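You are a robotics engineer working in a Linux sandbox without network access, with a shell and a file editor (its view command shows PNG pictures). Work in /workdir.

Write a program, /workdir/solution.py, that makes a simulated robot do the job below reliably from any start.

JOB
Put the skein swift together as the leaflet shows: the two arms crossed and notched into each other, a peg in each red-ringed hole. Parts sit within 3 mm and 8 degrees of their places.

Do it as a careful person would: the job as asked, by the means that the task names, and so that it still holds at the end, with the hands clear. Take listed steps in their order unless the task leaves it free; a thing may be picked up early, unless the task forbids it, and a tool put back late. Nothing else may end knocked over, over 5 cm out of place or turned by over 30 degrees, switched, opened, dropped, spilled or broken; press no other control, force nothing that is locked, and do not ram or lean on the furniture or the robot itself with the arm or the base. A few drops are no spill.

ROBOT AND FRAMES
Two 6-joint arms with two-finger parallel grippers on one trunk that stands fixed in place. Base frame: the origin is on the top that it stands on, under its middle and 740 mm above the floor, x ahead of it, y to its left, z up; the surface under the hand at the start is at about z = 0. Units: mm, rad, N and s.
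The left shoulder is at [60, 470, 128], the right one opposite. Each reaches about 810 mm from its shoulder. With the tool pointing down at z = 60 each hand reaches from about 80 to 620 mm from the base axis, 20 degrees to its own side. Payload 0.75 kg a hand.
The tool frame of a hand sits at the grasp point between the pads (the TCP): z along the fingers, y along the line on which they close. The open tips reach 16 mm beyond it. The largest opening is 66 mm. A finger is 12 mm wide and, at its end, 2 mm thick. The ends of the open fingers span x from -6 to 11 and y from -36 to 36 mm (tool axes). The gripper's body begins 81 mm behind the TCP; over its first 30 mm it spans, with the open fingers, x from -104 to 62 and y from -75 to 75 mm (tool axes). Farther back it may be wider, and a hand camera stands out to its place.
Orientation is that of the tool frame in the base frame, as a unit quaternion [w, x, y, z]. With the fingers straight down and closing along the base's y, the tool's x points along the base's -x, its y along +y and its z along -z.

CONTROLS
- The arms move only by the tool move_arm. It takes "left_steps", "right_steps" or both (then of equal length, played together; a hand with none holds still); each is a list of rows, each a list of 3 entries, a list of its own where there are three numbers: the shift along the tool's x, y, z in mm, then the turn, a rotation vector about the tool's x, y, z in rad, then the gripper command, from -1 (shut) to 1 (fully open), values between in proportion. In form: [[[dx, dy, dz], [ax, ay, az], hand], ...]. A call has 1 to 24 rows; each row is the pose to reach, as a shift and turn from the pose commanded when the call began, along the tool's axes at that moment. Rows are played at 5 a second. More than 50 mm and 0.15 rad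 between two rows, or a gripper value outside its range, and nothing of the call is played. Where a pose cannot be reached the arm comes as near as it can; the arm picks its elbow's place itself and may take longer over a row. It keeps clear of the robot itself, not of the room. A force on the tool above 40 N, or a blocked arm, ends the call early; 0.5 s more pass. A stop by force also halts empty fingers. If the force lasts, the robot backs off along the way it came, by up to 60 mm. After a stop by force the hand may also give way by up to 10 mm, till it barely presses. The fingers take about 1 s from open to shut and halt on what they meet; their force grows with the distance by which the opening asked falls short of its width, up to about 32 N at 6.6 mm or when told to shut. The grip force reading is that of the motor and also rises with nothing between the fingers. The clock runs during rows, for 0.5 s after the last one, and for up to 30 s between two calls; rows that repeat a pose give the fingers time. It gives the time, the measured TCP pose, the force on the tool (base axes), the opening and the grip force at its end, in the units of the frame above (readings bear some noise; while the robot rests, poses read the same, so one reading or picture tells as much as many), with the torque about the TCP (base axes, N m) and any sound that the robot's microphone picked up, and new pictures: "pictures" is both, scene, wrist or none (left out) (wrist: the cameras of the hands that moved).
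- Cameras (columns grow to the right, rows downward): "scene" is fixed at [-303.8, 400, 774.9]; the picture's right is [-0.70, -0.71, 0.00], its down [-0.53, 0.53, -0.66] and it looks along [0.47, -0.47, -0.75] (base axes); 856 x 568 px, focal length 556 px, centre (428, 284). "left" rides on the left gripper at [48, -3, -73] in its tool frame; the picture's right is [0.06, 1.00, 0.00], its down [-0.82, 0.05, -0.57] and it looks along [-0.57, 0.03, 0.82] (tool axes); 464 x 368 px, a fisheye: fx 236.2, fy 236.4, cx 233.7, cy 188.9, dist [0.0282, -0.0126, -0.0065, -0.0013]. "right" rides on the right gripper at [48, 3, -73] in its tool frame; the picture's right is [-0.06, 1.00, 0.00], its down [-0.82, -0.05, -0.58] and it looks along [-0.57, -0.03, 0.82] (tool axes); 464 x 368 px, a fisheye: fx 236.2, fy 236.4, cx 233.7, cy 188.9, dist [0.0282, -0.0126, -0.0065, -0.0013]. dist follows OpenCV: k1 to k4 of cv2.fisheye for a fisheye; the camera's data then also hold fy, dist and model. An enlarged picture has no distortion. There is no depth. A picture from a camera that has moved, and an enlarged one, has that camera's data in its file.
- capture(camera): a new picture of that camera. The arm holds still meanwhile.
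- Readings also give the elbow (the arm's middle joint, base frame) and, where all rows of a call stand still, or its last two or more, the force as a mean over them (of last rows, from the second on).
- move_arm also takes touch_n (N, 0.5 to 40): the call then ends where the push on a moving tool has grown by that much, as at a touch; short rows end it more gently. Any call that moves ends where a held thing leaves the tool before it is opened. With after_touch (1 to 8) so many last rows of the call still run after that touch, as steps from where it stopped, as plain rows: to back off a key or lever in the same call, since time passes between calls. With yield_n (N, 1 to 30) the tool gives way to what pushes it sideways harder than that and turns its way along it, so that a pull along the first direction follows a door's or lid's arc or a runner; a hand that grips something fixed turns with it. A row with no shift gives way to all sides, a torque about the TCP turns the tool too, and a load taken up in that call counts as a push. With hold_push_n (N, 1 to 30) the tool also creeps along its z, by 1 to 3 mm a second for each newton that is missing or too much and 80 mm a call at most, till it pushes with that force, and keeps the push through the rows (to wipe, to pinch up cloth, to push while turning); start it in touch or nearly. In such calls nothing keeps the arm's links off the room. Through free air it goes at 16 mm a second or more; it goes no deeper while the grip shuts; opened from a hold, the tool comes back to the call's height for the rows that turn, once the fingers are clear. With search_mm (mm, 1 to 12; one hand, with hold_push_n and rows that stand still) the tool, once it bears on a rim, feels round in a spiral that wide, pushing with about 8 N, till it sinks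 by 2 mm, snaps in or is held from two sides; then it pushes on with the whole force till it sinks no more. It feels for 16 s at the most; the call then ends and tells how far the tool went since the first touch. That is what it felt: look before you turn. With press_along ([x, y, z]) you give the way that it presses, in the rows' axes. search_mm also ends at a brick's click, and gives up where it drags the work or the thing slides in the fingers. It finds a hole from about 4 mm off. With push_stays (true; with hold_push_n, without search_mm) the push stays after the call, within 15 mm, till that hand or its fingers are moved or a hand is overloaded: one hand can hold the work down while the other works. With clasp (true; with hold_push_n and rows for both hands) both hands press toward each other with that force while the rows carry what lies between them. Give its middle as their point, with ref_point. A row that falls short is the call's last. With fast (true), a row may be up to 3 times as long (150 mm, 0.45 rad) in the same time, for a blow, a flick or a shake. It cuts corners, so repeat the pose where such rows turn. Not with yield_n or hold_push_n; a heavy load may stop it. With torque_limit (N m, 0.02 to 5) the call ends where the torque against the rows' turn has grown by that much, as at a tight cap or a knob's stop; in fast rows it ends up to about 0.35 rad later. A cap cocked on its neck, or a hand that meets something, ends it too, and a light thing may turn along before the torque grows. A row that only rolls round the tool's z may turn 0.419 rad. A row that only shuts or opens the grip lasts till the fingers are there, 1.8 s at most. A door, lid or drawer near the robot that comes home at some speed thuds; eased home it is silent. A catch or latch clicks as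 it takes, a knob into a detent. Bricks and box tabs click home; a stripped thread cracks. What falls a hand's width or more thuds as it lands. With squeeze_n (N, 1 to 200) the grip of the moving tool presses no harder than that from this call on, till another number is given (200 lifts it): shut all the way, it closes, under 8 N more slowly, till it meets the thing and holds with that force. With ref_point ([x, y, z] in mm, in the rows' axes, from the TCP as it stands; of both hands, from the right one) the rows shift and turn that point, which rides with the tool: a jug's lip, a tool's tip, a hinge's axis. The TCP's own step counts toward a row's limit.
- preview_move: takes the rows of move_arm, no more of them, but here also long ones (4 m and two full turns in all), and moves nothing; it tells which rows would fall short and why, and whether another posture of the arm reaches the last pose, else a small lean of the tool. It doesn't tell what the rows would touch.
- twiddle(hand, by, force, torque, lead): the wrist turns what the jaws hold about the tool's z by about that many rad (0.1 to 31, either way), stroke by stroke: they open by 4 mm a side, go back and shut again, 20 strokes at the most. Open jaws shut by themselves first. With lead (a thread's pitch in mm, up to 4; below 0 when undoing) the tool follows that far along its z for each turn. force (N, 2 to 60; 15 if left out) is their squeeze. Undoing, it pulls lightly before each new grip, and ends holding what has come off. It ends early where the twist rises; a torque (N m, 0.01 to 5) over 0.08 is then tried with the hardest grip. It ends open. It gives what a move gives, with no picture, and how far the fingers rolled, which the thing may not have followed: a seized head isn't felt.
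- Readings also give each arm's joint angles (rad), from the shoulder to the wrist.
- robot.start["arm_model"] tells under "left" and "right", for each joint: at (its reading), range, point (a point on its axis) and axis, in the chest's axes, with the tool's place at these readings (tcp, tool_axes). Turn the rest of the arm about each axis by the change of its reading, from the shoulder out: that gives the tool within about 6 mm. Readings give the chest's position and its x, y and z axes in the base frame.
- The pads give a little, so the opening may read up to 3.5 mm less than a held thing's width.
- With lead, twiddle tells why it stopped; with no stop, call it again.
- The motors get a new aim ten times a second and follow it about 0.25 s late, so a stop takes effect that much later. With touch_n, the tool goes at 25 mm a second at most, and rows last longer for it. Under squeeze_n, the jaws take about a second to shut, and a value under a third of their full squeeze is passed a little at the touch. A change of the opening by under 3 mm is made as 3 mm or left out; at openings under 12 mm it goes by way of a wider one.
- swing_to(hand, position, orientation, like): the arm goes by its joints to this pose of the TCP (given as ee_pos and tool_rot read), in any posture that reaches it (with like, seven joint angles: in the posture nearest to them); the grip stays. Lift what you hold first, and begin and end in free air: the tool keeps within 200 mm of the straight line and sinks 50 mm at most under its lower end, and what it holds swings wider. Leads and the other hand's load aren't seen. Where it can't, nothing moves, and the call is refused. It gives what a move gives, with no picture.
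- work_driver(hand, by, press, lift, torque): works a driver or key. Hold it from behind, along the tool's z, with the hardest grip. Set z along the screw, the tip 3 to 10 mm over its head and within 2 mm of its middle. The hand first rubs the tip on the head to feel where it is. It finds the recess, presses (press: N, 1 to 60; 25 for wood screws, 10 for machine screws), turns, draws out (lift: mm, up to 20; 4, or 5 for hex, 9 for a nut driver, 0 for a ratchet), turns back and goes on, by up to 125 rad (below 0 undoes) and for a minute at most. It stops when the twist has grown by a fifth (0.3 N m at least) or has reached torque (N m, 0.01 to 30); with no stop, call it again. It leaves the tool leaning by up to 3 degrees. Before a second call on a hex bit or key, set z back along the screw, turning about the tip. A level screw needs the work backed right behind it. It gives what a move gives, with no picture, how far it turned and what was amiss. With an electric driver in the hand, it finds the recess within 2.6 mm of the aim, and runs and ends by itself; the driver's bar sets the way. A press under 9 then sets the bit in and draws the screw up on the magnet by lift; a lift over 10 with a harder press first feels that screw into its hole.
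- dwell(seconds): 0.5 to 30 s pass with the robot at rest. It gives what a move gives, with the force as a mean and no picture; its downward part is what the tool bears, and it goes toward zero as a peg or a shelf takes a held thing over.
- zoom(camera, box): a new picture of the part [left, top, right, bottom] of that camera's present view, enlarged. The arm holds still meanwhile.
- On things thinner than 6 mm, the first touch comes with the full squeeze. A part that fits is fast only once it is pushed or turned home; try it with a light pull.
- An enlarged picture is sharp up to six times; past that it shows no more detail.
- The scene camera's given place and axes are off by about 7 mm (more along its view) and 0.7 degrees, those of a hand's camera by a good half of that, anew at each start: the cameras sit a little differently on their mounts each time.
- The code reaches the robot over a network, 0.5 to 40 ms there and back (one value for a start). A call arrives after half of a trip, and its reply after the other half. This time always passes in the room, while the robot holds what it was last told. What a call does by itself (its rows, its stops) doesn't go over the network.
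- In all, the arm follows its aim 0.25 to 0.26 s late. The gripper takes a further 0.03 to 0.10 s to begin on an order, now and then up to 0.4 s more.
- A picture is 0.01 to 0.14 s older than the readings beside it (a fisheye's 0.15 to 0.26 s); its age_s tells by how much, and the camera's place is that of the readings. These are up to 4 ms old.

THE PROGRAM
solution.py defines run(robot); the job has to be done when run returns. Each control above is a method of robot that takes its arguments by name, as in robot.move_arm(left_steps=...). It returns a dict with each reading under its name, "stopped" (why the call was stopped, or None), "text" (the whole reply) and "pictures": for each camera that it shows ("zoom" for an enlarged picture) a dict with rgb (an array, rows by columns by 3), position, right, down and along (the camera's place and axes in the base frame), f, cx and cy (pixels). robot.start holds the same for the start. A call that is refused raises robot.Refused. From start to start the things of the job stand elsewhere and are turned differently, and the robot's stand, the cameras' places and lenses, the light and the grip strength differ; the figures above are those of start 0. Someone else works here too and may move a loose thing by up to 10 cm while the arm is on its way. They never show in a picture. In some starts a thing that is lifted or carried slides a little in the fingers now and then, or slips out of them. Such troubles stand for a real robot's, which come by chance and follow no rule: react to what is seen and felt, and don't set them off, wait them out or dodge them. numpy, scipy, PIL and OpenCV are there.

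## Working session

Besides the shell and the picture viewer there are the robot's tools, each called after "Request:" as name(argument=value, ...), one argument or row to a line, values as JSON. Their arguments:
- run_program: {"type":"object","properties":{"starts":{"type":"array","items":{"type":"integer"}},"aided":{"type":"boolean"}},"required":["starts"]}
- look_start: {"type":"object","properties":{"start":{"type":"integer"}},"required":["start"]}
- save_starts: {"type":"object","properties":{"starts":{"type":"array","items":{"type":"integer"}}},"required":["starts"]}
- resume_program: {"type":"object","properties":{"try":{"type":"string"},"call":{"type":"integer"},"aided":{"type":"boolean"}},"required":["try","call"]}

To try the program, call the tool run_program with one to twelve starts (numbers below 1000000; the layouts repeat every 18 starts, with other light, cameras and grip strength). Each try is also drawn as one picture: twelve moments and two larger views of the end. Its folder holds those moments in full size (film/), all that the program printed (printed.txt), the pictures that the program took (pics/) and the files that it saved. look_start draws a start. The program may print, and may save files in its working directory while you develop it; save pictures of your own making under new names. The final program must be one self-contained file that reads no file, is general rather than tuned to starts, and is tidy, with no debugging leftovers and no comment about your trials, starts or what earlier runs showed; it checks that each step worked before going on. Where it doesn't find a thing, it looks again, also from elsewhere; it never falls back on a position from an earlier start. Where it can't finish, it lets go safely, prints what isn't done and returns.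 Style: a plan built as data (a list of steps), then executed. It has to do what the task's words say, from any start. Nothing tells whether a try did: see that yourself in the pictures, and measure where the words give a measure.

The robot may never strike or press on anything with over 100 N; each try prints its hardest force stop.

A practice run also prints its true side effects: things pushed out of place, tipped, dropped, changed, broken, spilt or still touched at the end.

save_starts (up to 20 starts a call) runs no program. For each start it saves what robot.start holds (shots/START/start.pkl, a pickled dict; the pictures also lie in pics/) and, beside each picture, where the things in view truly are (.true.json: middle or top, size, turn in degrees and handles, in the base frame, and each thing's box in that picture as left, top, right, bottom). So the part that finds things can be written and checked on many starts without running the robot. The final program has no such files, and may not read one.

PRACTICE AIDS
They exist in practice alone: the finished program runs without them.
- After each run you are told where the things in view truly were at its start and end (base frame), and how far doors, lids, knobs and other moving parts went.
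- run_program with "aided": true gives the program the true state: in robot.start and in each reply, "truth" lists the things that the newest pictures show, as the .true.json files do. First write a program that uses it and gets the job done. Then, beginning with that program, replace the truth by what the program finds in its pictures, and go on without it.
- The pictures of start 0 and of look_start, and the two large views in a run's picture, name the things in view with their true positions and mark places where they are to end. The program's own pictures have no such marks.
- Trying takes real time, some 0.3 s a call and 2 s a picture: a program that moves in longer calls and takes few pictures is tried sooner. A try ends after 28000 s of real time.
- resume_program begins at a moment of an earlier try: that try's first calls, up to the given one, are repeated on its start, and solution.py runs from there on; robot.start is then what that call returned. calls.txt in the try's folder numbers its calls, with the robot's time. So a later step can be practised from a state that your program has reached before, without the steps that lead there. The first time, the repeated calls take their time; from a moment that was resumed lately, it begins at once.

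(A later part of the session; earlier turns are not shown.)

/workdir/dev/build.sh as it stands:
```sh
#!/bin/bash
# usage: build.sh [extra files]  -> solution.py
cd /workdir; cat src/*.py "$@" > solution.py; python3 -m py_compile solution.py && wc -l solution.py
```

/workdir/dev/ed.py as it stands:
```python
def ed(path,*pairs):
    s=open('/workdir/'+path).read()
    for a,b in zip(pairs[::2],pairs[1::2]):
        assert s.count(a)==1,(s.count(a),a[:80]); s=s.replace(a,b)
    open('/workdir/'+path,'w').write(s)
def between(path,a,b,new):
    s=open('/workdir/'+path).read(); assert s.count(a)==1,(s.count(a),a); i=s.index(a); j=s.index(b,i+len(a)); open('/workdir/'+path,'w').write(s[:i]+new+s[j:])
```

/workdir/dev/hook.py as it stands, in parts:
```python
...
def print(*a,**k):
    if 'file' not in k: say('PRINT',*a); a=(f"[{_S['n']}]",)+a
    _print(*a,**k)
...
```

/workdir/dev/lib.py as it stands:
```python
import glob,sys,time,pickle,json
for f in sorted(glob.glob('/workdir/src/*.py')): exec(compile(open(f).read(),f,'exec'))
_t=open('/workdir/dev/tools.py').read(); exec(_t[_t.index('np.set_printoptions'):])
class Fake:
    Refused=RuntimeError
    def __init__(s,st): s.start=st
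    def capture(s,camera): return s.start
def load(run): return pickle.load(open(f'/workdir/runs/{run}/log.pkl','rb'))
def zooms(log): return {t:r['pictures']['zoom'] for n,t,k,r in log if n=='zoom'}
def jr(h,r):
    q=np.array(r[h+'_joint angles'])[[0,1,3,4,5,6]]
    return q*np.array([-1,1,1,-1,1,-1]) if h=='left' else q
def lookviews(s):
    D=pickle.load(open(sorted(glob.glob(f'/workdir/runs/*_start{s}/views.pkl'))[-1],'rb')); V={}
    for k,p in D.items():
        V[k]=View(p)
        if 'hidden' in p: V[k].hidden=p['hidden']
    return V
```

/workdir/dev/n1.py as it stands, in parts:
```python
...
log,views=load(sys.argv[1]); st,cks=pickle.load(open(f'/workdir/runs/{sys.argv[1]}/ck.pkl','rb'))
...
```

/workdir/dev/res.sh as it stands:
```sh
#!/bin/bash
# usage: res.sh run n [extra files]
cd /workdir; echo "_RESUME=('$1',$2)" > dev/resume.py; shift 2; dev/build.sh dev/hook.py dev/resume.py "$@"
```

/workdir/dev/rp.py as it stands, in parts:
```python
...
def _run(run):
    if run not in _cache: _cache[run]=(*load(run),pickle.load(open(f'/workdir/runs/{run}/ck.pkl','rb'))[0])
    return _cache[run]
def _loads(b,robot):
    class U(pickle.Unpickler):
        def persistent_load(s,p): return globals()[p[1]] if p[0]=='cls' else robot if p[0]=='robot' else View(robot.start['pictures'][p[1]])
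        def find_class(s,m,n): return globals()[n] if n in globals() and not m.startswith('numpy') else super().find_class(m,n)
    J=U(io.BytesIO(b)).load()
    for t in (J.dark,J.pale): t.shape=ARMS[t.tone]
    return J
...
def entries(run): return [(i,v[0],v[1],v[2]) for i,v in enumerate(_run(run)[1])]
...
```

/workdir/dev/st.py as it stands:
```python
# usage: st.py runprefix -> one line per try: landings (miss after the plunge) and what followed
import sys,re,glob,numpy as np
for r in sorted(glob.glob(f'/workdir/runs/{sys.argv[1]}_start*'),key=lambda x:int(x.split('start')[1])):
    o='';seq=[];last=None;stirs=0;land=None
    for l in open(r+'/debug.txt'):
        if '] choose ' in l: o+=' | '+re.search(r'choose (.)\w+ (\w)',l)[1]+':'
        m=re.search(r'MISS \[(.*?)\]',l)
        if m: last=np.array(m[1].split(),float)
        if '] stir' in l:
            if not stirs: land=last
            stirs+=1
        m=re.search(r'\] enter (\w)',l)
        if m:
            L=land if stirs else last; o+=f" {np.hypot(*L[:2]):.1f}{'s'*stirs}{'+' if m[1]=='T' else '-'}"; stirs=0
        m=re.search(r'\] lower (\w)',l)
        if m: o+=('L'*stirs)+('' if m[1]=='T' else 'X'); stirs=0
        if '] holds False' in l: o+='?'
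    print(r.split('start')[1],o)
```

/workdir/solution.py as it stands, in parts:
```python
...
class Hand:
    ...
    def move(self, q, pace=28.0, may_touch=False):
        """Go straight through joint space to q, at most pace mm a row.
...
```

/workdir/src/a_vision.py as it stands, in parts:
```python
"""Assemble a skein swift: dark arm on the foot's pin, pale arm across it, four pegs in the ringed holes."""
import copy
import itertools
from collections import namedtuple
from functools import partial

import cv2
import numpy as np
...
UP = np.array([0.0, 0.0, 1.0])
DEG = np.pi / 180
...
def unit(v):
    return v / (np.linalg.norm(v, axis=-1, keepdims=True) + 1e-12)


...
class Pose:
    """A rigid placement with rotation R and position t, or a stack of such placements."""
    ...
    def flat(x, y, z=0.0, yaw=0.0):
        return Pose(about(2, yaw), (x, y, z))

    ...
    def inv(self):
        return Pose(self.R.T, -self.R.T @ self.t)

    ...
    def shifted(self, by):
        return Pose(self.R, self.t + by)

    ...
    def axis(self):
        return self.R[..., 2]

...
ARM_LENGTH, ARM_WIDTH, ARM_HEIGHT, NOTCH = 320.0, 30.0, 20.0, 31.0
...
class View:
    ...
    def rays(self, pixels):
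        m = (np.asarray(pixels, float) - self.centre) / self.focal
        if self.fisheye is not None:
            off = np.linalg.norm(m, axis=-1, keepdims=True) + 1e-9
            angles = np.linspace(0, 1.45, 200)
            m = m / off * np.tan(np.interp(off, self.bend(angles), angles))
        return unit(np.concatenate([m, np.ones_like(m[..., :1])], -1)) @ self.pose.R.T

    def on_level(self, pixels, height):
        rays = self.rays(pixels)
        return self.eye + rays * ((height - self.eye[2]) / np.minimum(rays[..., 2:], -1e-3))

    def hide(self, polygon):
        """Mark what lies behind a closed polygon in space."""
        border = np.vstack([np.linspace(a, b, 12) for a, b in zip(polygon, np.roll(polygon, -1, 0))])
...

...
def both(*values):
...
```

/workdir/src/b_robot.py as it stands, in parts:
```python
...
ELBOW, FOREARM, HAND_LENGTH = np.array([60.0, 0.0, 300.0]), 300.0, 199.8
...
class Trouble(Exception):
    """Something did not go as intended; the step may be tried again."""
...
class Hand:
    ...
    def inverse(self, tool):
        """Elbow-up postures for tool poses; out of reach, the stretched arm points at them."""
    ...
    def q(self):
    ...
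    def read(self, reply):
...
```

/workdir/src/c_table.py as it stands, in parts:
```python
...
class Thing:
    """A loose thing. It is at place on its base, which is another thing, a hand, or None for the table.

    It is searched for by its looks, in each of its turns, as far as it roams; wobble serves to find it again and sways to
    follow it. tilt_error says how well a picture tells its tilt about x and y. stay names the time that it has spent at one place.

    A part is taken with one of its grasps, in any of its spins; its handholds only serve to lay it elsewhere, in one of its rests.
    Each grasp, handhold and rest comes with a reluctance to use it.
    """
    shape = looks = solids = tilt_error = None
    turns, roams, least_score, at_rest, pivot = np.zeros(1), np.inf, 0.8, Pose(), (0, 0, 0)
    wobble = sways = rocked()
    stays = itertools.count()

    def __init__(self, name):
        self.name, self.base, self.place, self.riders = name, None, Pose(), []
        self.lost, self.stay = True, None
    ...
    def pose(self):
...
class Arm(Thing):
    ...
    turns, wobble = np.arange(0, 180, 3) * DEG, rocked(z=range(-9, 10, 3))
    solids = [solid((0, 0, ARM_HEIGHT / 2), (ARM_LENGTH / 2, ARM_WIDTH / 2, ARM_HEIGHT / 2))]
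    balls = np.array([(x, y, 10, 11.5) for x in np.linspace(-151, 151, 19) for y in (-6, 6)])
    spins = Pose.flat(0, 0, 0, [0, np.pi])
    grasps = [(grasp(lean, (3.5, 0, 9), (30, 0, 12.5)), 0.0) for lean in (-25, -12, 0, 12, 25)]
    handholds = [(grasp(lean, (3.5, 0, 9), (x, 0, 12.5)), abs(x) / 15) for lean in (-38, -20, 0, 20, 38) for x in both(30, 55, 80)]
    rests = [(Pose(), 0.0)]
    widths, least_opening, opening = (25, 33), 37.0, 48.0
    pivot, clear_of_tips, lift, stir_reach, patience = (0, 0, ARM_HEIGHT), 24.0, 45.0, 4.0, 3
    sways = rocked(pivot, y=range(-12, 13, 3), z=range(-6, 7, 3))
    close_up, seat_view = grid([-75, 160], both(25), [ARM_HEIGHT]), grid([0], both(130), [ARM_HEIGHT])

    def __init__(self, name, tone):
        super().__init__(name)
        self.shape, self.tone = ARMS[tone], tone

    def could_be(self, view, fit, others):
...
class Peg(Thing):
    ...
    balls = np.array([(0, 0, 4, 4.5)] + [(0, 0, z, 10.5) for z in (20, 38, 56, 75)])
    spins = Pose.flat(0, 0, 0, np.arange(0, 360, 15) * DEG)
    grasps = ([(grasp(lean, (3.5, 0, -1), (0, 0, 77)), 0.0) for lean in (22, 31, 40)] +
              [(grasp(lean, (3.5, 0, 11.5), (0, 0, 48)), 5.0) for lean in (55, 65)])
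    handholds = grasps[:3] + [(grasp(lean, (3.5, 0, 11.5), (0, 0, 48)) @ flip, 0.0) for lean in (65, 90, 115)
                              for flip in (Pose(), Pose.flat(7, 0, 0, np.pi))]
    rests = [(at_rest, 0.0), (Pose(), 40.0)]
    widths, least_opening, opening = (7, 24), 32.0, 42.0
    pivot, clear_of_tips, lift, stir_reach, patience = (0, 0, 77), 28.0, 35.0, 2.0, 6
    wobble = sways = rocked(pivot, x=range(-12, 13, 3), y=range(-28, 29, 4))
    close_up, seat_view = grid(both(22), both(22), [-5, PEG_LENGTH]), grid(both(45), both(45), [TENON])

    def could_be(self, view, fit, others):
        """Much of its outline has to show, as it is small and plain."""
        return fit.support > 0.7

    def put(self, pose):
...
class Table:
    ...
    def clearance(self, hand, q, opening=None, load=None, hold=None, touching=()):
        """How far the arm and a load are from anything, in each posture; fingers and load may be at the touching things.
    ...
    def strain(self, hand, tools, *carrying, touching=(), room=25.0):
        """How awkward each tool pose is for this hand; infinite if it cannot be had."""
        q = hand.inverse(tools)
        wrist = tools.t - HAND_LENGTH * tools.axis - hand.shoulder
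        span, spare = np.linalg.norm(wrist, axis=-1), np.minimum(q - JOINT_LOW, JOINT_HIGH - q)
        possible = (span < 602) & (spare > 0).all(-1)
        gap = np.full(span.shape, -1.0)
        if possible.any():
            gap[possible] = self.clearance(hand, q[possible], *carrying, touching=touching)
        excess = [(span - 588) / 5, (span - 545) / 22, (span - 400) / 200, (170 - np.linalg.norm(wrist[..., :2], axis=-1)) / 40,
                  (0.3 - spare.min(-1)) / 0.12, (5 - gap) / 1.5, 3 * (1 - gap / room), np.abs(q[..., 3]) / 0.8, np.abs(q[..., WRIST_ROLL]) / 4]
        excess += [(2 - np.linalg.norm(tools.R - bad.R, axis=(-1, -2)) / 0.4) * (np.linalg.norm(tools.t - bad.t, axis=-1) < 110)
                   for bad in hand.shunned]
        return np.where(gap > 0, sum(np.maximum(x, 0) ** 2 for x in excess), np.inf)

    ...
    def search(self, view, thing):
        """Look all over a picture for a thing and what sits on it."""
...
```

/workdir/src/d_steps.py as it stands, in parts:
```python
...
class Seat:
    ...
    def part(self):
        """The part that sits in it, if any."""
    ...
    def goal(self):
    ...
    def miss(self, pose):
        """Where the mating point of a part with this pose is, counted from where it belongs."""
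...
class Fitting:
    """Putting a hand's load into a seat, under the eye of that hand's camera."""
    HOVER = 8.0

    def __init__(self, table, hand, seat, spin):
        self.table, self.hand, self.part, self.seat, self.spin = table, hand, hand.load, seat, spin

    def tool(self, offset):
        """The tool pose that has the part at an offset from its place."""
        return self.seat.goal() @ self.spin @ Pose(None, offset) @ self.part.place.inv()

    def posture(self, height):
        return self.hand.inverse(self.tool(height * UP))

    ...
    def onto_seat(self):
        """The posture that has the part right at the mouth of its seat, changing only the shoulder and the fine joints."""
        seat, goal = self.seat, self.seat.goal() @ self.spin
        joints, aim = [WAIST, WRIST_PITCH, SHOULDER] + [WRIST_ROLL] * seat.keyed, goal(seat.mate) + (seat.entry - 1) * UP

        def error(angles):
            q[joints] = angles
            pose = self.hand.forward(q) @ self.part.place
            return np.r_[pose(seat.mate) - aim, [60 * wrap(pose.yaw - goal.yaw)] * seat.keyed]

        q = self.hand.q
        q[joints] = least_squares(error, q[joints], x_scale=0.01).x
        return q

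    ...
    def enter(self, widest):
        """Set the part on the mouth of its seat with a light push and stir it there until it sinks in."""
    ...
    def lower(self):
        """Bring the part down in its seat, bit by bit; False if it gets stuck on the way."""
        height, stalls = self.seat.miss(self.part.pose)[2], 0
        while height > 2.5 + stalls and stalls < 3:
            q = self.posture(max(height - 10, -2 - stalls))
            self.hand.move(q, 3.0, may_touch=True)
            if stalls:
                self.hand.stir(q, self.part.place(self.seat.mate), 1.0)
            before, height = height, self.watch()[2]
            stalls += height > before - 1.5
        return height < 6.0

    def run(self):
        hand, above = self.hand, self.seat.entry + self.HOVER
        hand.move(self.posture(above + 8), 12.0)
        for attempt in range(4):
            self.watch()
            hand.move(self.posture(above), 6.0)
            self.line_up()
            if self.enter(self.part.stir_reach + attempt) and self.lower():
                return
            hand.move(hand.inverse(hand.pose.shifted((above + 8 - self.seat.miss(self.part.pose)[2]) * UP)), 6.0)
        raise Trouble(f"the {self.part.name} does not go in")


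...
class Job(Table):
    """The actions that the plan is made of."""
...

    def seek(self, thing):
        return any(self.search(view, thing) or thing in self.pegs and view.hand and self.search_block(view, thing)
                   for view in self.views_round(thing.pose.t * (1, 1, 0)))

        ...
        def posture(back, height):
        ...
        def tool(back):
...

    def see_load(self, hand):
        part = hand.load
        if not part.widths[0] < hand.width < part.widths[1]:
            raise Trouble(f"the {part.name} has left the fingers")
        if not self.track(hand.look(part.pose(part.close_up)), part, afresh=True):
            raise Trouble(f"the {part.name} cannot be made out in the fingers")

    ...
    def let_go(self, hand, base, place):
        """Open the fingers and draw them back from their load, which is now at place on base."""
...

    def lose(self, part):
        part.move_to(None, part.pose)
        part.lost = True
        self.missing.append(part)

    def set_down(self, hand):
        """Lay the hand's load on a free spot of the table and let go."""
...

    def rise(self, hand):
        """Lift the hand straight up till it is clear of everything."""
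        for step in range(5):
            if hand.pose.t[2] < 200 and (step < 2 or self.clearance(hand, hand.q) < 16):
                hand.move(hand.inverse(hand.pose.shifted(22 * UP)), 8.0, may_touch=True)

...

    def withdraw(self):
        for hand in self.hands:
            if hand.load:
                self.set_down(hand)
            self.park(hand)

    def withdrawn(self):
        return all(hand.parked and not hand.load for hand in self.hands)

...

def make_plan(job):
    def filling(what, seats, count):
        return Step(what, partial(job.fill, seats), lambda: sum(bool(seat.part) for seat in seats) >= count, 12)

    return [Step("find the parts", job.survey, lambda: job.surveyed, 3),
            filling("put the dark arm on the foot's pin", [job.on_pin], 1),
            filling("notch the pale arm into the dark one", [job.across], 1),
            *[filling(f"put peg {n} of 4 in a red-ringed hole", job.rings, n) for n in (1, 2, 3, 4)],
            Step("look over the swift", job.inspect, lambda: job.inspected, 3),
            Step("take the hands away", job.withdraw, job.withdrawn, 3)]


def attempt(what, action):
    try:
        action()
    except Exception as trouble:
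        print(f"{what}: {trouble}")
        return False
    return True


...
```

```bash
cd /workdir; cat > /tmp/c2.py <<'E'
exec(open('/workdir/dev/rp.py').read())
run='032_start139'; log,views,st=_run(run)
for i,n,name,tn in entries(run):
    if n in (210,216,231,240,246,248) and 'peg' not in tn:
        J=_loads(views[i][5],Fake(st)); h=J.hands[0]; p=h.load; seat=min(J.rings,key=lambda s:np.linalg.norm(s.miss(p.pose)))
        g=p.place.inv(); spin=Pose.flat(0,0,0,p.pose.yaw-seat.goal().yaw)
        F=Fitting(J,h,seat,min(p.spins,key=lambda s:np.linalg.norm(s.R-spin.R))); t=F.tool(-2*UP)
        print(n,'hold',g.t.round(1),'lean %.0f'%(np.arctan2(g.axis[0],-g.axis[2])/DEG),'span now %.0f then %.0f'%(np.linalg.norm(h.pose(-HAND_LENGTH*UP)-h.shoulder),np.linalg.norm(t(-HAND_LENGTH*UP)-h.shoulder)),'q',h.q.round(2),'dq',(h.inverse(t)-h.q).round(2))
print([ (round(s[0][0]),round(s[0][1]),round(s[0][2])) for s in log[248][1]['left_steps']])
E
python3 /tmp/c2.py
```

```text
210 hold [ 7.1  0.  79.2] lean 31 span now 546 then 536 q [-1.1   0.59  1.09  0.01  0.94 -0.03] dq [ 0.   -0.01  0.07 -0.01 -0.07  0.01]
216 hold [ 7.2  0.  79. ] lean 29 span now 547 then 539 q [-1.1   0.6   1.09  0.01  0.95 -0.03] dq [ 0.01 -0.    0.06 -0.02 -0.06  0.03]
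231 hold [ 8.4 -0.  76.9] lean 18 span now 550 then 573 q [-1.1   0.61  1.06 -0.01  1.02 -0.01] dq [ 0.    0.13 -0.2  -0.02  0.21  0.05]
240 hold [ 8.5  0.  76.8] lean 18 span now 587 then 577 q [-1.09  0.78  0.7  -0.01  1.35  0.01] dq [ 0.   -0.05  0.12 -0.   -0.09 -0.01]
246 hold [ 8.9  0.  75.4] lean 12 span now 587 then 595 q [-1.1   0.79  0.7  -0.01  1.38  0.01] dq [ 0.01  0.09 -0.13 -0.02  0.1   0.01]
248 hold [ 9.1 -0.1 74.4] lean 8 span now 586 then 612 q [-1.1   0.79  0.72 -0.01  1.38  0.01] dq [ 0.01  0.29 -0.52 -0.04  0.36  0.  ]
[(-1, 2, 4), (-2, 3, 4), (-3, 3, 5), (-3, 3, 6), (-4, 3, 7), (-4, 3, 7), (-3, 4, 8), (-3, 4, 9), (-2, 4, 10), (-1, 5, 11), (0, 5, 12), (1, 5, 12), (3, 5, 13), (4, 6, 13), (4, 6, 13)]
```

```bash
cd /workdir; cp -r src bak/src_0110; cat > /tmp/ed1.py <<'E'
exec(open('/workdir/dev/ed.py').read())
ed('src/d_steps.py',
'''    """Putting a hand's load into a seat, under the eye of that hand's camera."""
''','''    """Putting a hand's load into a seat, under the eye of that hand's camera.

    Under its push the soft arm creeps outward, so it aims a little short of the seat.
    """
''',
"""        self.table, self.hand, self.part, self.seat, self.spin = table, hand, hand.load, seat, spin
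""","""        self.table, self.hand, self.part, self.seat, self.spin = table, hand, hand.load, seat, spin
        self.short = self.part.creep * unit((hand.shoulder - seat.goal().t) * (1, 1, 0))
""",
"goal(seat.mate) + (seat.entry - 1) * UP\n","goal(seat.mate) + (seat.entry - 1) * UP + self.short\n",
"False if it gets stuck on the way.","False if it gets stuck on the way or would take a wide swing of the arm.",
"""            q = self.posture(max(height - 10, -2 - stalls))
""","""            q = self.posture(max(height - 10, -2 - stalls))
            if np.abs(q - self.hand.q).max() > 0.25:
                return False
""",
"""            if self.enter(self.part.stir_reach + attempt) and self.lower():
                return
""","""            if self.enter(self.part.stir_reach + attempt / 2) and self.lower():
                return
            self.short *= 1.35
""")
ed('src/c_table.py',"pivot, clear_of_tips, lift, stir_reach, patience = (0, 0, ARM_HEIGHT), 24.0, 45.0, 4.0, 3","pivot, clear_of_tips, lift, creep, stir_reach, patience = (0, 0, ARM_HEIGHT), 24.0, 45.0, 0.4, 4.0, 3",
"pivot, clear_of_tips, lift, stir_reach, patience = (0, 0, 77), 28.0, 35.0, 2.0, 6","pivot, clear_of_tips, lift, creep, stir_reach, patience = (0, 0, 77), 28.0, 35.0, 1.0, 2.0, 6",
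"(span - 588) / 5","(span - 580) / 5")
E
python3 /tmp/ed1.py; dev/build.sh dev/hook.py; (python3 dev/p1.py 13 2 8 > /tmp/pa.txt & python3 dev/p1.py 17 14 9 > /tmp/pb.txt; wait; cat /tmp/pa.txt /tmp/pb.txt)
```

```text
1903 solution.py
13  head 115 | r-25 0+2 TURN15 | r-25 0+2 | l31 0+0 | l31 0+0 | l31 0+0 | l55 8+3 8.8s 
2  head 120 | r-25 0+1 TURN75 | r-25 0+1 | l22 0+0 | l22 1+0 | l31 1+0 | l22 1+0 12.8s NOLEAF
8  head 110 | l25 1+1 | l-25 0+4 | r22 0+0 | r22 0+0 | r22 1+0 | r22 1+1 14.8s 
17  head 29 | r-25 1+1 TURN-45 | r-25 1+2 | l22 0+0 | l31 0+0 | l40 1+1 | l40 1+2 9.1s 
14  head 147 | l0 0+0 | l-25 0+1 | r22 0+0 | r22 0+0 | r22 0+1 | r40 1+1 14.4s 
9  head 38 | l0 0+0 | l0 0+0 | r22 0+0 | r22 0+0 | r22 0+1 | r40 1+0 13.3s 
```

Request:
run_program(
  starts=[157,175,193,161,178,165,169,172],
)

```text
start 157: the program ran to its end; ended at 406 s after 264 calls; force stops 0; side effects: none; picture: runs/033_start157/film.png
truly, at the start (base frame, mm): swift foot middle [413.0, 12.0, 38.0], turned 65.0 degrees; dark arm middle [320.0, -216.0, 10.0], turned 177.0 degrees; pale arm middle [381.0, -354.0, 10.0], turned 161.0 degrees; swift peg middle [474.0, 168.0, 54.0], turned 94.0 degrees; swift peg middle [405.0, 163.0, 54.0], turned 94.0 degrees; swift peg middle [471.0, 227.0, 54.0], turned 94.0 degrees; swift peg middle [401.0, 223.0, 54.0], turned 94.0 degrees; swift leaflet middle [184.0, 86.0, 133.0], turned 91.0 degrees; peg block middle [438.0, 195.0, 12.0], turned 94.0 degrees
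truly, at the end (base frame, mm): swift foot middle [413.0, 12.0, 38.0], turned 65.0 degrees; dark arm middle [414.0, 12.0, 52.0], turned 129.0 degrees; pale arm middle [414.0, 12.0, 52.0], turned 39.0 degrees; swift peg middle [485.0, -78.0, 92.0], turned 157.0 degrees; swift peg middle [324.0, -60.0, 92.0], turned 71.0 degrees; swift peg middle [342.0, 102.0, 92.0], turned 69.0 degrees; swift peg middle [504.0, 84.0, 91.0], turned 99.0 degrees
[264] The swift is put together.
[264] robot time 406.4 cpu 51

start 175: the program ran to its end; ended at 426 s after 284 calls; force stops 0; side effects: none; picture: runs/033_start175/film.png
truly, at the start (base frame, mm): swift foot middle [413.0, 12.0, 38.0], turned 65.0 degrees; dark arm middle [320.0, -216.0, 10.0], turned 177.0 degrees; pale arm middle [381.0, -354.0, 10.0], turned 161.0 degrees; swift peg middle [474.0, 168.0, 54.0], turned 94.0 degrees; swift peg middle [405.0, 163.0, 54.0], turned 94.0 degrees; swift peg middle [471.0, 227.0, 54.0], turned 94.0 degrees; swift peg middle [401.0, 223.0, 54.0], turned 94.0 degrees; swift leaflet middle [184.0, 86.0, 133.0], turned 91.0 degrees; walnut box middle [445.0, 1015.0, 18.0], turned 87.0 degrees; label feeder middle [289.0, 1070.0, 38.0], turned 90.0 degrees; peg block middle [438.0, 195.0, 12.0], turned 94.0 degrees; blackcurrant jam pot middle [540.0, 1040.0, 22.0], turned 98.0 degrees
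truly, at the end (base frame, mm): swift foot middle [413.0, 12.0, 38.0], turned 65.0 degrees; dark arm middle [413.0, 12.0, 52.0], turned 131.0 degrees; pale arm middle [413.0, 12.0, 52.0], turned 40.0 degrees; swift peg middle [488.0, -75.0, 92.0], turned 160.0 degrees; swift peg middle [325.0, -62.0, 91.0], turned 71.0 degrees; swift peg middle [338.0, 100.0, 92.0], turned 72.0 degrees; swift peg middle [501.0, 87.0, 91.0], turned 102.0 degrees
[284] The swift is put together.
[284] robot time 425.7 cpu 50

start 193: the program ran to its end; ended at 395 s after 257 calls; force stops 0; side effects: none; picture: runs/033_start193/film.png
truly, at the start (base frame, mm): swift foot middle [413.0, 12.0, 38.0], turned 65.0 degrees; dark arm middle [320.0, -216.0, 10.0], turned 177.0 degrees; pale arm middle [381.0, -354.0, 10.0], turned 161.0 degrees; swift peg middle [474.0, 168.0, 54.0], turned 94.0 degrees; swift peg middle [405.0, 163.0, 54.0], turned 94.0 degrees; swift peg middle [471.0, 227.0, 54.0], turned 94.0 degrees; swift peg middle [401.0, 223.0, 54.0], turned 94.0 degrees; swift leaflet middle [184.0, 86.0, 133.0], turned 91.0 degrees; peg block middle [438.0, 195.0, 12.0], turned 94.0 degrees
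truly, at the end (base frame, mm): swift foot middle [413.0, 12.0, 38.0], turned 65.0 degrees; dark arm middle [413.0, 11.0, 52.0], turned 135.0 degrees; pale arm middle [413.0, 12.0, 52.0], turned 45.0 degrees; swift peg middle [494.0, -70.0, 92.0], turned 165.0 degrees; swift peg middle [331.0, -69.0, 91.0], turned 76.0 degrees; swift peg middle [332.0, 93.0, 92.0], turned 60.0 degrees; swift peg middle [494.0, 93.0, 92.0], turned 90.0 degrees
[257] The swift is put together.
[257] robot time 395.1 cpu 50

start 161: the program ran to its end; ended at 449 s after 292 calls; force stops 0; side effects: none; picture: runs/033_start161/film.png
truly, at the start (base frame, mm): swift foot middle [434.0, 39.0, 38.0], turned 114.0 degrees; dark arm middle [441.0, -215.0, 10.0], turned -162.0 degrees; pale arm middle [424.0, -327.0, 10.0], turned -174.0 degrees; swift peg middle [432.0, 205.0, 54.0], turned 97.0 degrees; swift peg middle [362.0, 197.0, 54.0], turned 97.0 degrees; swift peg middle [425.0, 265.0, 54.0], turned 97.0 degrees; swift peg middle [355.0, 257.0, 54.0], turned 97.0 degrees; peg block middle [394.0, 231.0, 12.0], turned 97.0 degrees; swift leaflet middle [185.0, 91.0, 133.0], turned 83.0 degrees
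truly, at the end (base frame, mm): swift foot middle [435.0, 40.0, 38.0], turned 114.0 degrees; dark arm middle [435.0, 39.0, 52.0], turned 167.0 degrees; pale arm middle [434.0, 39.0, 52.0], turned 77.0 degrees; swift peg middle [461.0, 151.0, 92.0], turned 93.0 degrees; swift peg middle [547.0, 13.0, 92.0], turned -172.0 degrees; swift peg middle [323.0, 65.0, 92.0], turned 63.0 degrees; swift peg middle [408.0, -73.0, 91.0], turned -165.0 degrees; peg block middle [393.0, 231.0, 12.0], turned 96.0 degrees
[292] The swift is put together.
[292] robot time 449.2 cpu 52

start 178: the program ran to its end; ended at 368 s after 239 calls; force stops 0; side effects: none; picture: runs/033_start178/film.png
truly, at the start (base frame, mm): swift foot middle [186.0, -46.0, 38.0], turned 61.0 degrees; dark arm middle [87.0, -194.0, 10.0], turned 179.0 degrees; pale arm middle [74.0, -308.0, 10.0], turned -165.0 degrees; swift peg middle [203.0, 209.0, 54.0], turned 73.0 degrees; swift peg middle [136.0, 230.0, 54.0], turned 73.0 degrees; swift peg middle [221.0, 267.0, 54.0], turned 73.0 degrees; swift peg middle [154.0, 287.0, 54.0], turned 73.0 degrees; peg block middle [178.0, 248.0, 12.0], turned 73.0 degrees
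truly, at the end (base frame, mm): swift foot middle [259.0, 22.0, 38.0], turned 57.0 degrees; dark arm middle [259.0, 22.0, 52.0], turned 26.0 degrees; pale arm middle [259.0, 23.0, 52.0], turned 116.0 degrees; swift peg middle [362.0, 72.0, 92.0], turned 84.0 degrees; swift peg middle [155.0, -28.0, 92.0], turned 72.0 degrees; swift peg middle [208.0, 126.0, 91.0], turned 59.0 degrees; swift peg middle [310.0, -80.0, 92.0], turned -169.0 degrees; peg block middle [179.0, 248.0, 12.0], turned 73.0 degrees
[239] The swift is put together.
[239] robot time 368.5 cpu 55

start 165: the program ran to its end; ended at 377 s after 261 calls; force stops 0; side effects: none; picture: runs/033_start165/film.png
truly, at the start (base frame, mm): swift foot middle [182.0, -39.0, 38.0], turned -77.0 degrees; dark arm middle [251.0, 135.0, 10.0], turned -23.0 degrees; pale arm middle [145.0, 289.0, 10.0], turned -12.0 degrees; swift peg middle [70.0, -261.0, 54.0], turned -62.0 degrees; swift peg middle [132.0, -228.0, 54.0], turned -62.0 degrees; swift peg middle [98.0, -314.0, 54.0], turned -62.0 degrees; swift peg middle [160.0, -281.0, 54.0], turned -62.0 degrees; swift leaflet middle [465.0, -185.0, 133.0], turned -95.0 degrees; peg block middle [115.0, -271.0, 12.0], turned -62.0 degrees
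truly, at the end (base frame, mm): swift foot middle [182.0, -39.0, 38.0], turned -77.0 degrees; dark arm middle [182.0, -39.0, 52.0], turned -69.0 degrees; pale arm middle [182.0, -39.0, 52.0], turned 21.0 degrees; swift peg middle [289.0, 3.0, 91.0], turned -127.0 degrees; swift peg middle [223.0, -146.0, 92.0], turned -84.0 degrees; swift peg middle [140.0, 69.0, 92.0], turned 172.0 degrees; swift peg middle [75.0, -80.0, 92.0], turned -64.0 degrees; swift leaflet middle [465.0, -185.0, 133.0], turned -95.0 degrees
[261] The swift is put together.
[261] robot time 377.2 cpu 55

start 169: the program ran to its end; ended at 378 s after 249 calls; force stops 0; side effects: none; picture: runs/033_start169/film.png
truly, at the start (base frame, mm): swift foot middle [166.0, 1.0, 38.0], turned -76.0 degrees; dark arm middle [250.0, 260.0, 10.0], turned -6.0 degrees; pale arm middle [256.0, 345.0, 10.0], turned -3.0 degrees; swift peg middle [175.0, -174.0, 54.0], turned -68.0 degrees; swift peg middle [240.0, -147.0, 54.0], turned -68.0 degrees; swift peg middle [198.0, -229.0, 54.0], turned -68.0 degrees; swift peg middle [262.0, -203.0, 54.0], turned -68.0 degrees; swift leaflet middle [461.0, -48.0, 133.0], turned -80.0 degrees; peg block middle [219.0, -188.0, 12.0], turned -68.0 degrees
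truly, at the end (base frame, mm): swift foot middle [166.0, 1.0, 38.0], turned -76.0 degrees; dark arm middle [166.0, 1.0, 52.0], turned -128.0 degrees; pale arm middle [166.0, 1.0, 52.0], turned -38.0 degrees; swift peg middle [76.0, 71.0, 92.0], turned -7.0 degrees; swift peg middle [258.0, -70.0, 91.0], turned -69.0 degrees; swift peg middle [237.0, 92.0, 92.0], turned -50.0 degrees; swift peg middle [96.0, -90.0, 92.0], turned -40.0 degrees
[249] The swift is put together.
[249] robot time 378.2 cpu 58

start 172: the program ran to its end; ended at 392 s after 256 calls; force stops 0; side effects: none; picture: runs/033_start172/film.png
truly, at the start (base frame, mm): swift foot middle [155.0, -14.0, 38.0], turned -104.0 degrees; dark arm middle [135.0, 230.0, 10.0], turned 15.0 degrees; pale arm middle [198.0, 328.0, 10.0], turned 4.0 degrees; swift peg middle [-3.0, -140.0, 54.0], turned -101.0 degrees; swift peg middle [65.0, -153.0, 54.0], turned -101.0 degrees; swift peg middle [-15.0, -199.0, 54.0], turned -101.0 degrees; swift peg middle [54.0, -212.0, 54.0], turned -101.0 degrees; swift leaflet middle [424.0, 3.0, 133.0], turned -94.0 degrees; peg block middle [25.0, -176.0, 12.0], turned -101.0 degrees
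truly, at the end (base frame, mm): swift foot middle [155.0, -14.0, 38.0], turned -104.0 degrees; dark arm middle [155.0, -15.0, 52.0], turned 28.0 degrees; pale arm middle [155.0, -15.0, 52.0], turned 119.0 degrees; swift peg middle [256.0, 40.0, 92.0], turned -122.0 degrees; swift peg middle [54.0, -69.0, 92.0], turned -75.0 degrees; swift peg middle [210.0, -116.0, 91.0], turned -154.0 degrees; swift peg middle [100.0, 86.0, 92.0], turned -121.0 degrees
[69] notch the pale arm into the dark one: stopped in row 6 (left hand): the held thing left the tool; the commanded pose is now the measured one
[256] The swift is put together.
[256] robot time 392.5 cpu 63
```

```bash
cd /workdir; python3 dev/st.py 033; python3 /tmp/s3.py 033; grep -h "] choose" runs/033_start{157,175,193,161}/debug.txt | grep -o "total [0-9.]* lean [-0-9]*" | awk '{printf "%s/%s ",$2,$4}'; echo; grep -h "] holds False" runs/033*/debug.txt | cut -c1-100
```

```text
157  | r: 0.9+ | r: 1.3+ | l: 2.2s+ | l: 1.1+ | l: 1.1+ | l: 0.9+
161  | r: 1.4sss+ | r: 0.2s+LL | l: 0.7+ | l: 1.1+ | l: 2.1+ | l: 1.3+
165  | l: 0.2+ | l: 0.8s+ | r: 1.0s+ | r: 0.7s+ | r: 0.9s+ | r: 0.4s+
169  | l: 1.1+ | l: 0.8s+ | r: 0.9+ | r: 1.0+ | r: 0.7+ | r: 1.4+
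172  | l: 0.6+ | l: | l: 0.5s+ | r: 1.0+ | r: 0.7+ | r: 0.9+ | r: 0.9+
175  | r: 0.5+ | r: 1.2+ | l: 0.6+ | l: 1.4+ | l: 1.1+ | l: 3.8s+
178  | r: 1.4+ | r: 0.5+ | l: 0.8+ | l: 0.9+ | l: 0.9+ | l: 1.8s+
193  | r: 0.7+ | r: 2.2s+ | l: 0.7+ | l: 0.3+ | l: 1.2+ | l: 1.3s+
dark 8 failed 0
   direct 7 mean [-0.4  0.2 27.8] sd [0.6 0.5 1.3] reach 541.0
   more 1 mean [ 0.  -1.4 35.1] sd [0. 0. 0.] reach 599.0
pale 8 failed 0
   direct 3 mean [-0.9 -0.1 19.5] sd [0.4 0.5 0.9] reach 545.0
   1 stir 5 mean [-0.4 -0.3 22.3] sd [0.2 1.  0.6] reach 554.0
peg 32 failed 0
   direct 24 mean [-0.9 -0.   8.2] sd [0.4 0.3 1. ] reach 535.0
   1 stir 8 mean [-0.9 -0.  12.5] sd [1.5 0.5 0.7] reach 538.0
   on top: 3 radial [-3.7 -2.2  0.3]
2.8/-25 1.7/-25 3.0/31 3.4/31 3.4/31 13.9/55 2.5/-25 1.9/-25 3.0/31 3.4/31 3.4/31 13.9/55 2.7/-25 1.9/25 3.0/31 3.4/31 3.5/31 13.7/55 1.8/-25 3.4/-25 3.1/31 3.2/31 4.8/40 6.3/40 
```

```bash
cd /workdir; cat > /tmp/ed1.py <<'E'
exec(open('/workdir/dev/ed.py').read())
ed('src/d_steps.py',
'''    def rise(self, hand):
''','''    def set_straight_down(self, hand):
        """Lower the hand's load where it is, as far as there is room, and let go."""
        depth = 0.0
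        while self.clearance(hand, hand.inverse(hand.pose.shifted(-(depth + 2) * UP))) > -1:
            depth += 2
        hand.move(hand.inverse(hand.pose.shifted(-depth * UP)), 5.0, may_touch=True)
        self.let_go(hand, None, hand.load.pose)

    def rise(self, hand):
''',
'''    def withdraw(self):
        for hand in self.hands:
            if hand.load:
                self.set_down(hand)
''','''    def withdraw(self):
        """Lay down whatever is still held, on a free spot or else right below the hand, and park both arms."""
        for hand in self.hands:
            if hand.load:
                attempt(f"lay down the {hand.load.name}", partial(self.set_down, hand))
            if hand.load:
                self.set_straight_down(hand)
''',
'''def make_plan(job):
''','''def make_plan(job):
    """The steps in the leaflet's order, each with its action, the test of whether it is done, and how often it may be tried."""
''',
'''def attempt(what, action):
''','''def attempt(what, action):
    """Whether the action ran through; if not, say why."""
''',
'''    def see_load(self, hand):
''','''    def see_load(self, hand):
        """Make sure that the hand still holds its load, and see how."""
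''',
'''    def seek(self, thing):
''','''    def seek(self, thing):
        """Look for a thing from one place after another until it is found."""
''',
'''    def lose(self, part):
''','''    def lose(self, part):
        """Note that a part has to be sought."""
''',
'''    def run(self):
        hand, above''','''    def run(self):
        """Hover, line up, enter and lower; if the part does not go in, lift it and try again."""
        hand, above''',
"        for attempt in range(4):\n","        for retries in range(4):\n","stir_reach + attempt / 2","stir_reach + retries / 2")
ed('src/a_vision.py','''"""Assemble a skein swift: dark arm on the foot's pin, pale arm across it, four pegs in the ringed holes."""
''','''"""Assemble a skein swift: dark arm on the foot's pin, pale arm across it, four pegs in the ringed holes.

The parts are found by colour and then measured by fitting their outlines to the pictures. Each is fetched by the hand that can
do so with the least strain, and steered into its seat while that hand's camera sees both. The plan is at the end of the file.
Lengths are in mm and angles in rad, unless degrees are named.
"""
''')
ed('src/c_table.py','''    Each grasp, handhold and rest comes with a reluctance to use it.
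''','''    Each grasp, handhold and rest comes with a reluctance to use it. The fingers read within widths while they hold it.
''')
E
python3 /tmp/ed1.py; dev/build.sh; cat > /tmp/unused.py <<'E'
import ast,re,collections
s=open('/workdir/solution.py').read(); t=ast.parse(s)
load=collections.Counter(); defs=set()
for n in ast.walk(t):
    if isinstance(n,ast.Name): (load.update([n.id]) if isinstance(n.ctx,ast.Load) else defs.add(n.id))
    elif isinstance(n,ast.Attribute): (load.update([n.attr]) if isinstance(n.ctx,ast.Load) else defs.add(n.attr))
    elif isinstance(n,(ast.FunctionDef,ast.ClassDef)): defs.add(n.name)
    elif isinstance(n,ast.alias): defs.add(n.asname or n.name)
print('never read:',sorted(d for d in defs if not load[d] and not d.startswith('__')))
for f in ast.walk(t):
    if isinstance(f,ast.FunctionDef):
        L={n.id for n in ast.walk(f) if isinstance(n,ast.Name) and isinstance(n.ctx,ast.Load)}
        S={n.id for n in ast.walk(f) if isinstance(n,ast.Name) and isinstance(n.ctx,ast.Store)}|{a.arg for a in f.args.args}
        u=S-L-{'self','_'}
        if u: print(' unused in',f.name,u)
print('longest',max(map(len,s.splitlines())),'| prints',len(re.findall(r'print\(',s)),'| files',re.findall(r'open\(|pickle|imwrite|truth',s))
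print([l.strip() for l in s.splitlines() if re.search(r'#(?! -)',l)])
E
python3 /tmp/unused.py
```

```text
1785 solution.py
never read: ['_', 'on_level']
 unused in likely_places {'score'}
 unused in edges {'eye'}
 unused in edges {'eye'}
 unused in outline {'eye', 'step'}
 unused in could_be {'fit', 'view', 'others'}
 unused in could_be {'view', 'others'}
longest 143 | prints 2 | files []
["# The links as balls (x, y, z, radius) in their own frames; a finger's y is counted from its pad."]
```

```bash
cd /workdir; cat > /tmp/ed1.py <<'E'
exec(open('/workdir/dev/ed.py').read())
between('src/a_vision.py',"    def on_level(self, pixels, height):","    def hide(self, polygon):","")
E
python3 /tmp/ed1.py; grep -n "rays(" src/*.py; cat > /tmp/x2.py <<'E'

def _no(self,*a): raise Trouble('forced failure for the give-up test')
Job.fill=_no; Job.set_down=_no; Job.recover=lambda s:None
E
grep -n "CHECKPOINT" runs/032_start121/debug.txt | tail -8 | cut -d: -f2 | tr '\n' ' '
```

```text
src/a_vision.py:302:    def rays(self, pixels):
[230] CHECKPOINT [242] CHECKPOINT [245] CHECKPOINT [246] CHECKPOINT [249] CHECKPOINT [257] CHECKPOINT [306] CHECKPOINT [317] CHECKPOINT 
```

```bash
cd /workdir; cat > /tmp/ed1.py <<'E'
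exec(open('/workdir/dev/ed.py').read())
between('src/a_vision.py',"    def rays(self, pixels):","    def hide(self, polygon):","")
E
python3 /tmp/ed1.py; dev/build.sh; python3 /tmp/unused.py | head -1; sed -n 286,308p src/a_vision.py; dev/res.sh 032_start121 245 /tmp/x2.py
```

```text
1773 solution.py
never read: ['_']
        self.slopes = [cv2.Sobel(soft, cv2.CV_32F, dx, 1 - dx, scale=1 / 8) for dx in (1, 0)]

    @property
    def eye(self):
        return self.pose.t

    def bend(self, angle):
        return angle * (1 + sum(k * angle ** (2 * i + 2) for i, k in enumerate(self.fisheye)))

    def project(self, points):
        p = self.pose.local(points)
        if self.fisheye is None:
            return p[..., :2] / np.maximum(p[..., 2:], 1.0) * self.focal + self.centre
        off = np.linalg.norm(p[..., :2], axis=-1, keepdims=True) + 1e-9
        return p[..., :2] / off * self.bend(np.minimum(np.arctan2(off, p[..., 2:]), 1.45)) * self.focal + self.centre

    def hide(self, polygon):
        """Mark what lies behind a closed polygon in space."""
        border = np.vstack([np.linspace(a, b, 12) for a, b in zip(polygon, np.roll(polygon, -1, 0))])
        pixels = np.round(np.clip(self.project(border), -2e4, 2e4)).astype(np.int32)
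        cv2.fillPoly(self.hidden, [pixels], 1)
        cv2.polylines(self.hidden, [pixels], True, 1, 7)

1917 solution.py
```

Request:
resume_program(
  try="032_start121",
  call=245,
)

```text
start 121: the program ran to its end; ended at 392 s after 5 calls; force stops 0; side effects: none; picture: runs/034_start121/film.png
truly, at the start (base frame, mm): swift foot middle [413.0, 12.0, 38.0], turned 65.0 degrees; dark arm middle [320.0, -216.0, 10.0], turned 177.0 degrees; pale arm middle [381.0, -354.0, 10.0], turned 161.0 degrees; swift peg middle [474.0, 168.0, 54.0], turned 94.0 degrees; swift peg middle [405.0, 163.0, 54.0], turned 94.0 degrees; swift peg middle [471.0, 227.0, 54.0], turned 94.0 degrees; swift peg middle [401.0, 223.0, 54.0], turned 94.0 degrees; peg block middle [438.0, 195.0, 12.0], turned 94.0 degrees; swift leaflet middle [184.0, 86.0, 133.0], turned 91.0 degrees
truly, at the end (base frame, mm): swift foot middle [413.0, 12.0, 38.0], turned 65.0 degrees; dark arm middle [413.0, 11.0, 52.0], turned 138.0 degrees; pale arm middle [413.0, 11.0, 52.0], turned 48.0 degrees; swift peg middle [491.0, 148.0, 53.0], turned 99.0 degrees; swift peg middle [336.0, -74.0, 91.0], turned 63.0 degrees; swift peg middle [327.0, 87.0, 92.0], turned 64.0 degrees; swift peg middle [490.0, 97.0, 92.0], turned 95.0 degrees
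[245] put peg 4 of 4 in a red-ringed hole: forced failure for the give-up test
[245] put peg 4 of 4 in a red-ringed hole: forced failure for the give-up test
[245] put peg 4 of 4 in a red-ringed hole: forced failure for the give-up test
[245] put peg 4 of 4 in a red-ringed hole: forced failure for the give-up test
[245] put peg 4 of 4 in a red-ringed hole: forced failure for the give-up test
[245] put peg 4 of 4 in a red-ringed hole: forced failure for the give-up test
[245] put peg 4 of 4 in a red-ringed hole: forced failure for the give-up test
[245] put peg 4 of 4 in a red-ringed hole: forced failure for the give-up test
[245] put peg 4 of 4 in a red-ringed hole: forced failure for the give-up test
[245] put peg 4 of 4 in a red-ringed hole: forced failure for the give-up test
[245] put peg 4 of 4 in a red-ringed hole: forced failure for the give-up test
[245] put peg 4 of 4 in a red-ringed hole: forced failure for the give-up test
[245] lay down the peg 1: forced failure for the give-up test
[250] Not done: put peg 4 of 4 in a red-ringed hole; look over the swift
[250] robot time 391.6 cpu 1
```

```bash
cd /workdir; dev/build.sh; cp -r src bak/src_final1; cp solution.py bak/final1.py; grep -c "dev hook\|_RESUME\|_INJECT" solution.py; python3 -c "
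s=[4122,73531,520400,9183,311062,64517,808080,27007,155555,901235,48190,662211,13574,777773,250016,39989,586420,123459]
import collections
out=[x-x%18+i for i,x in enumerate(s)]; print(out,[x%18 for x in out])"
```

```text
1773 solution.py
0
[4122, 73531, 520400, 9183, 311062, 64517, 808080, 27007, 155546, 901233, 48196, 662213, 13584, 777775, 250016, 39993, 586420, 123461] [0, 1, 2, 3, 4, 5, 6, 7, 8, 9, 10, 11, 12, 13, 14, 15, 16, 17]
```

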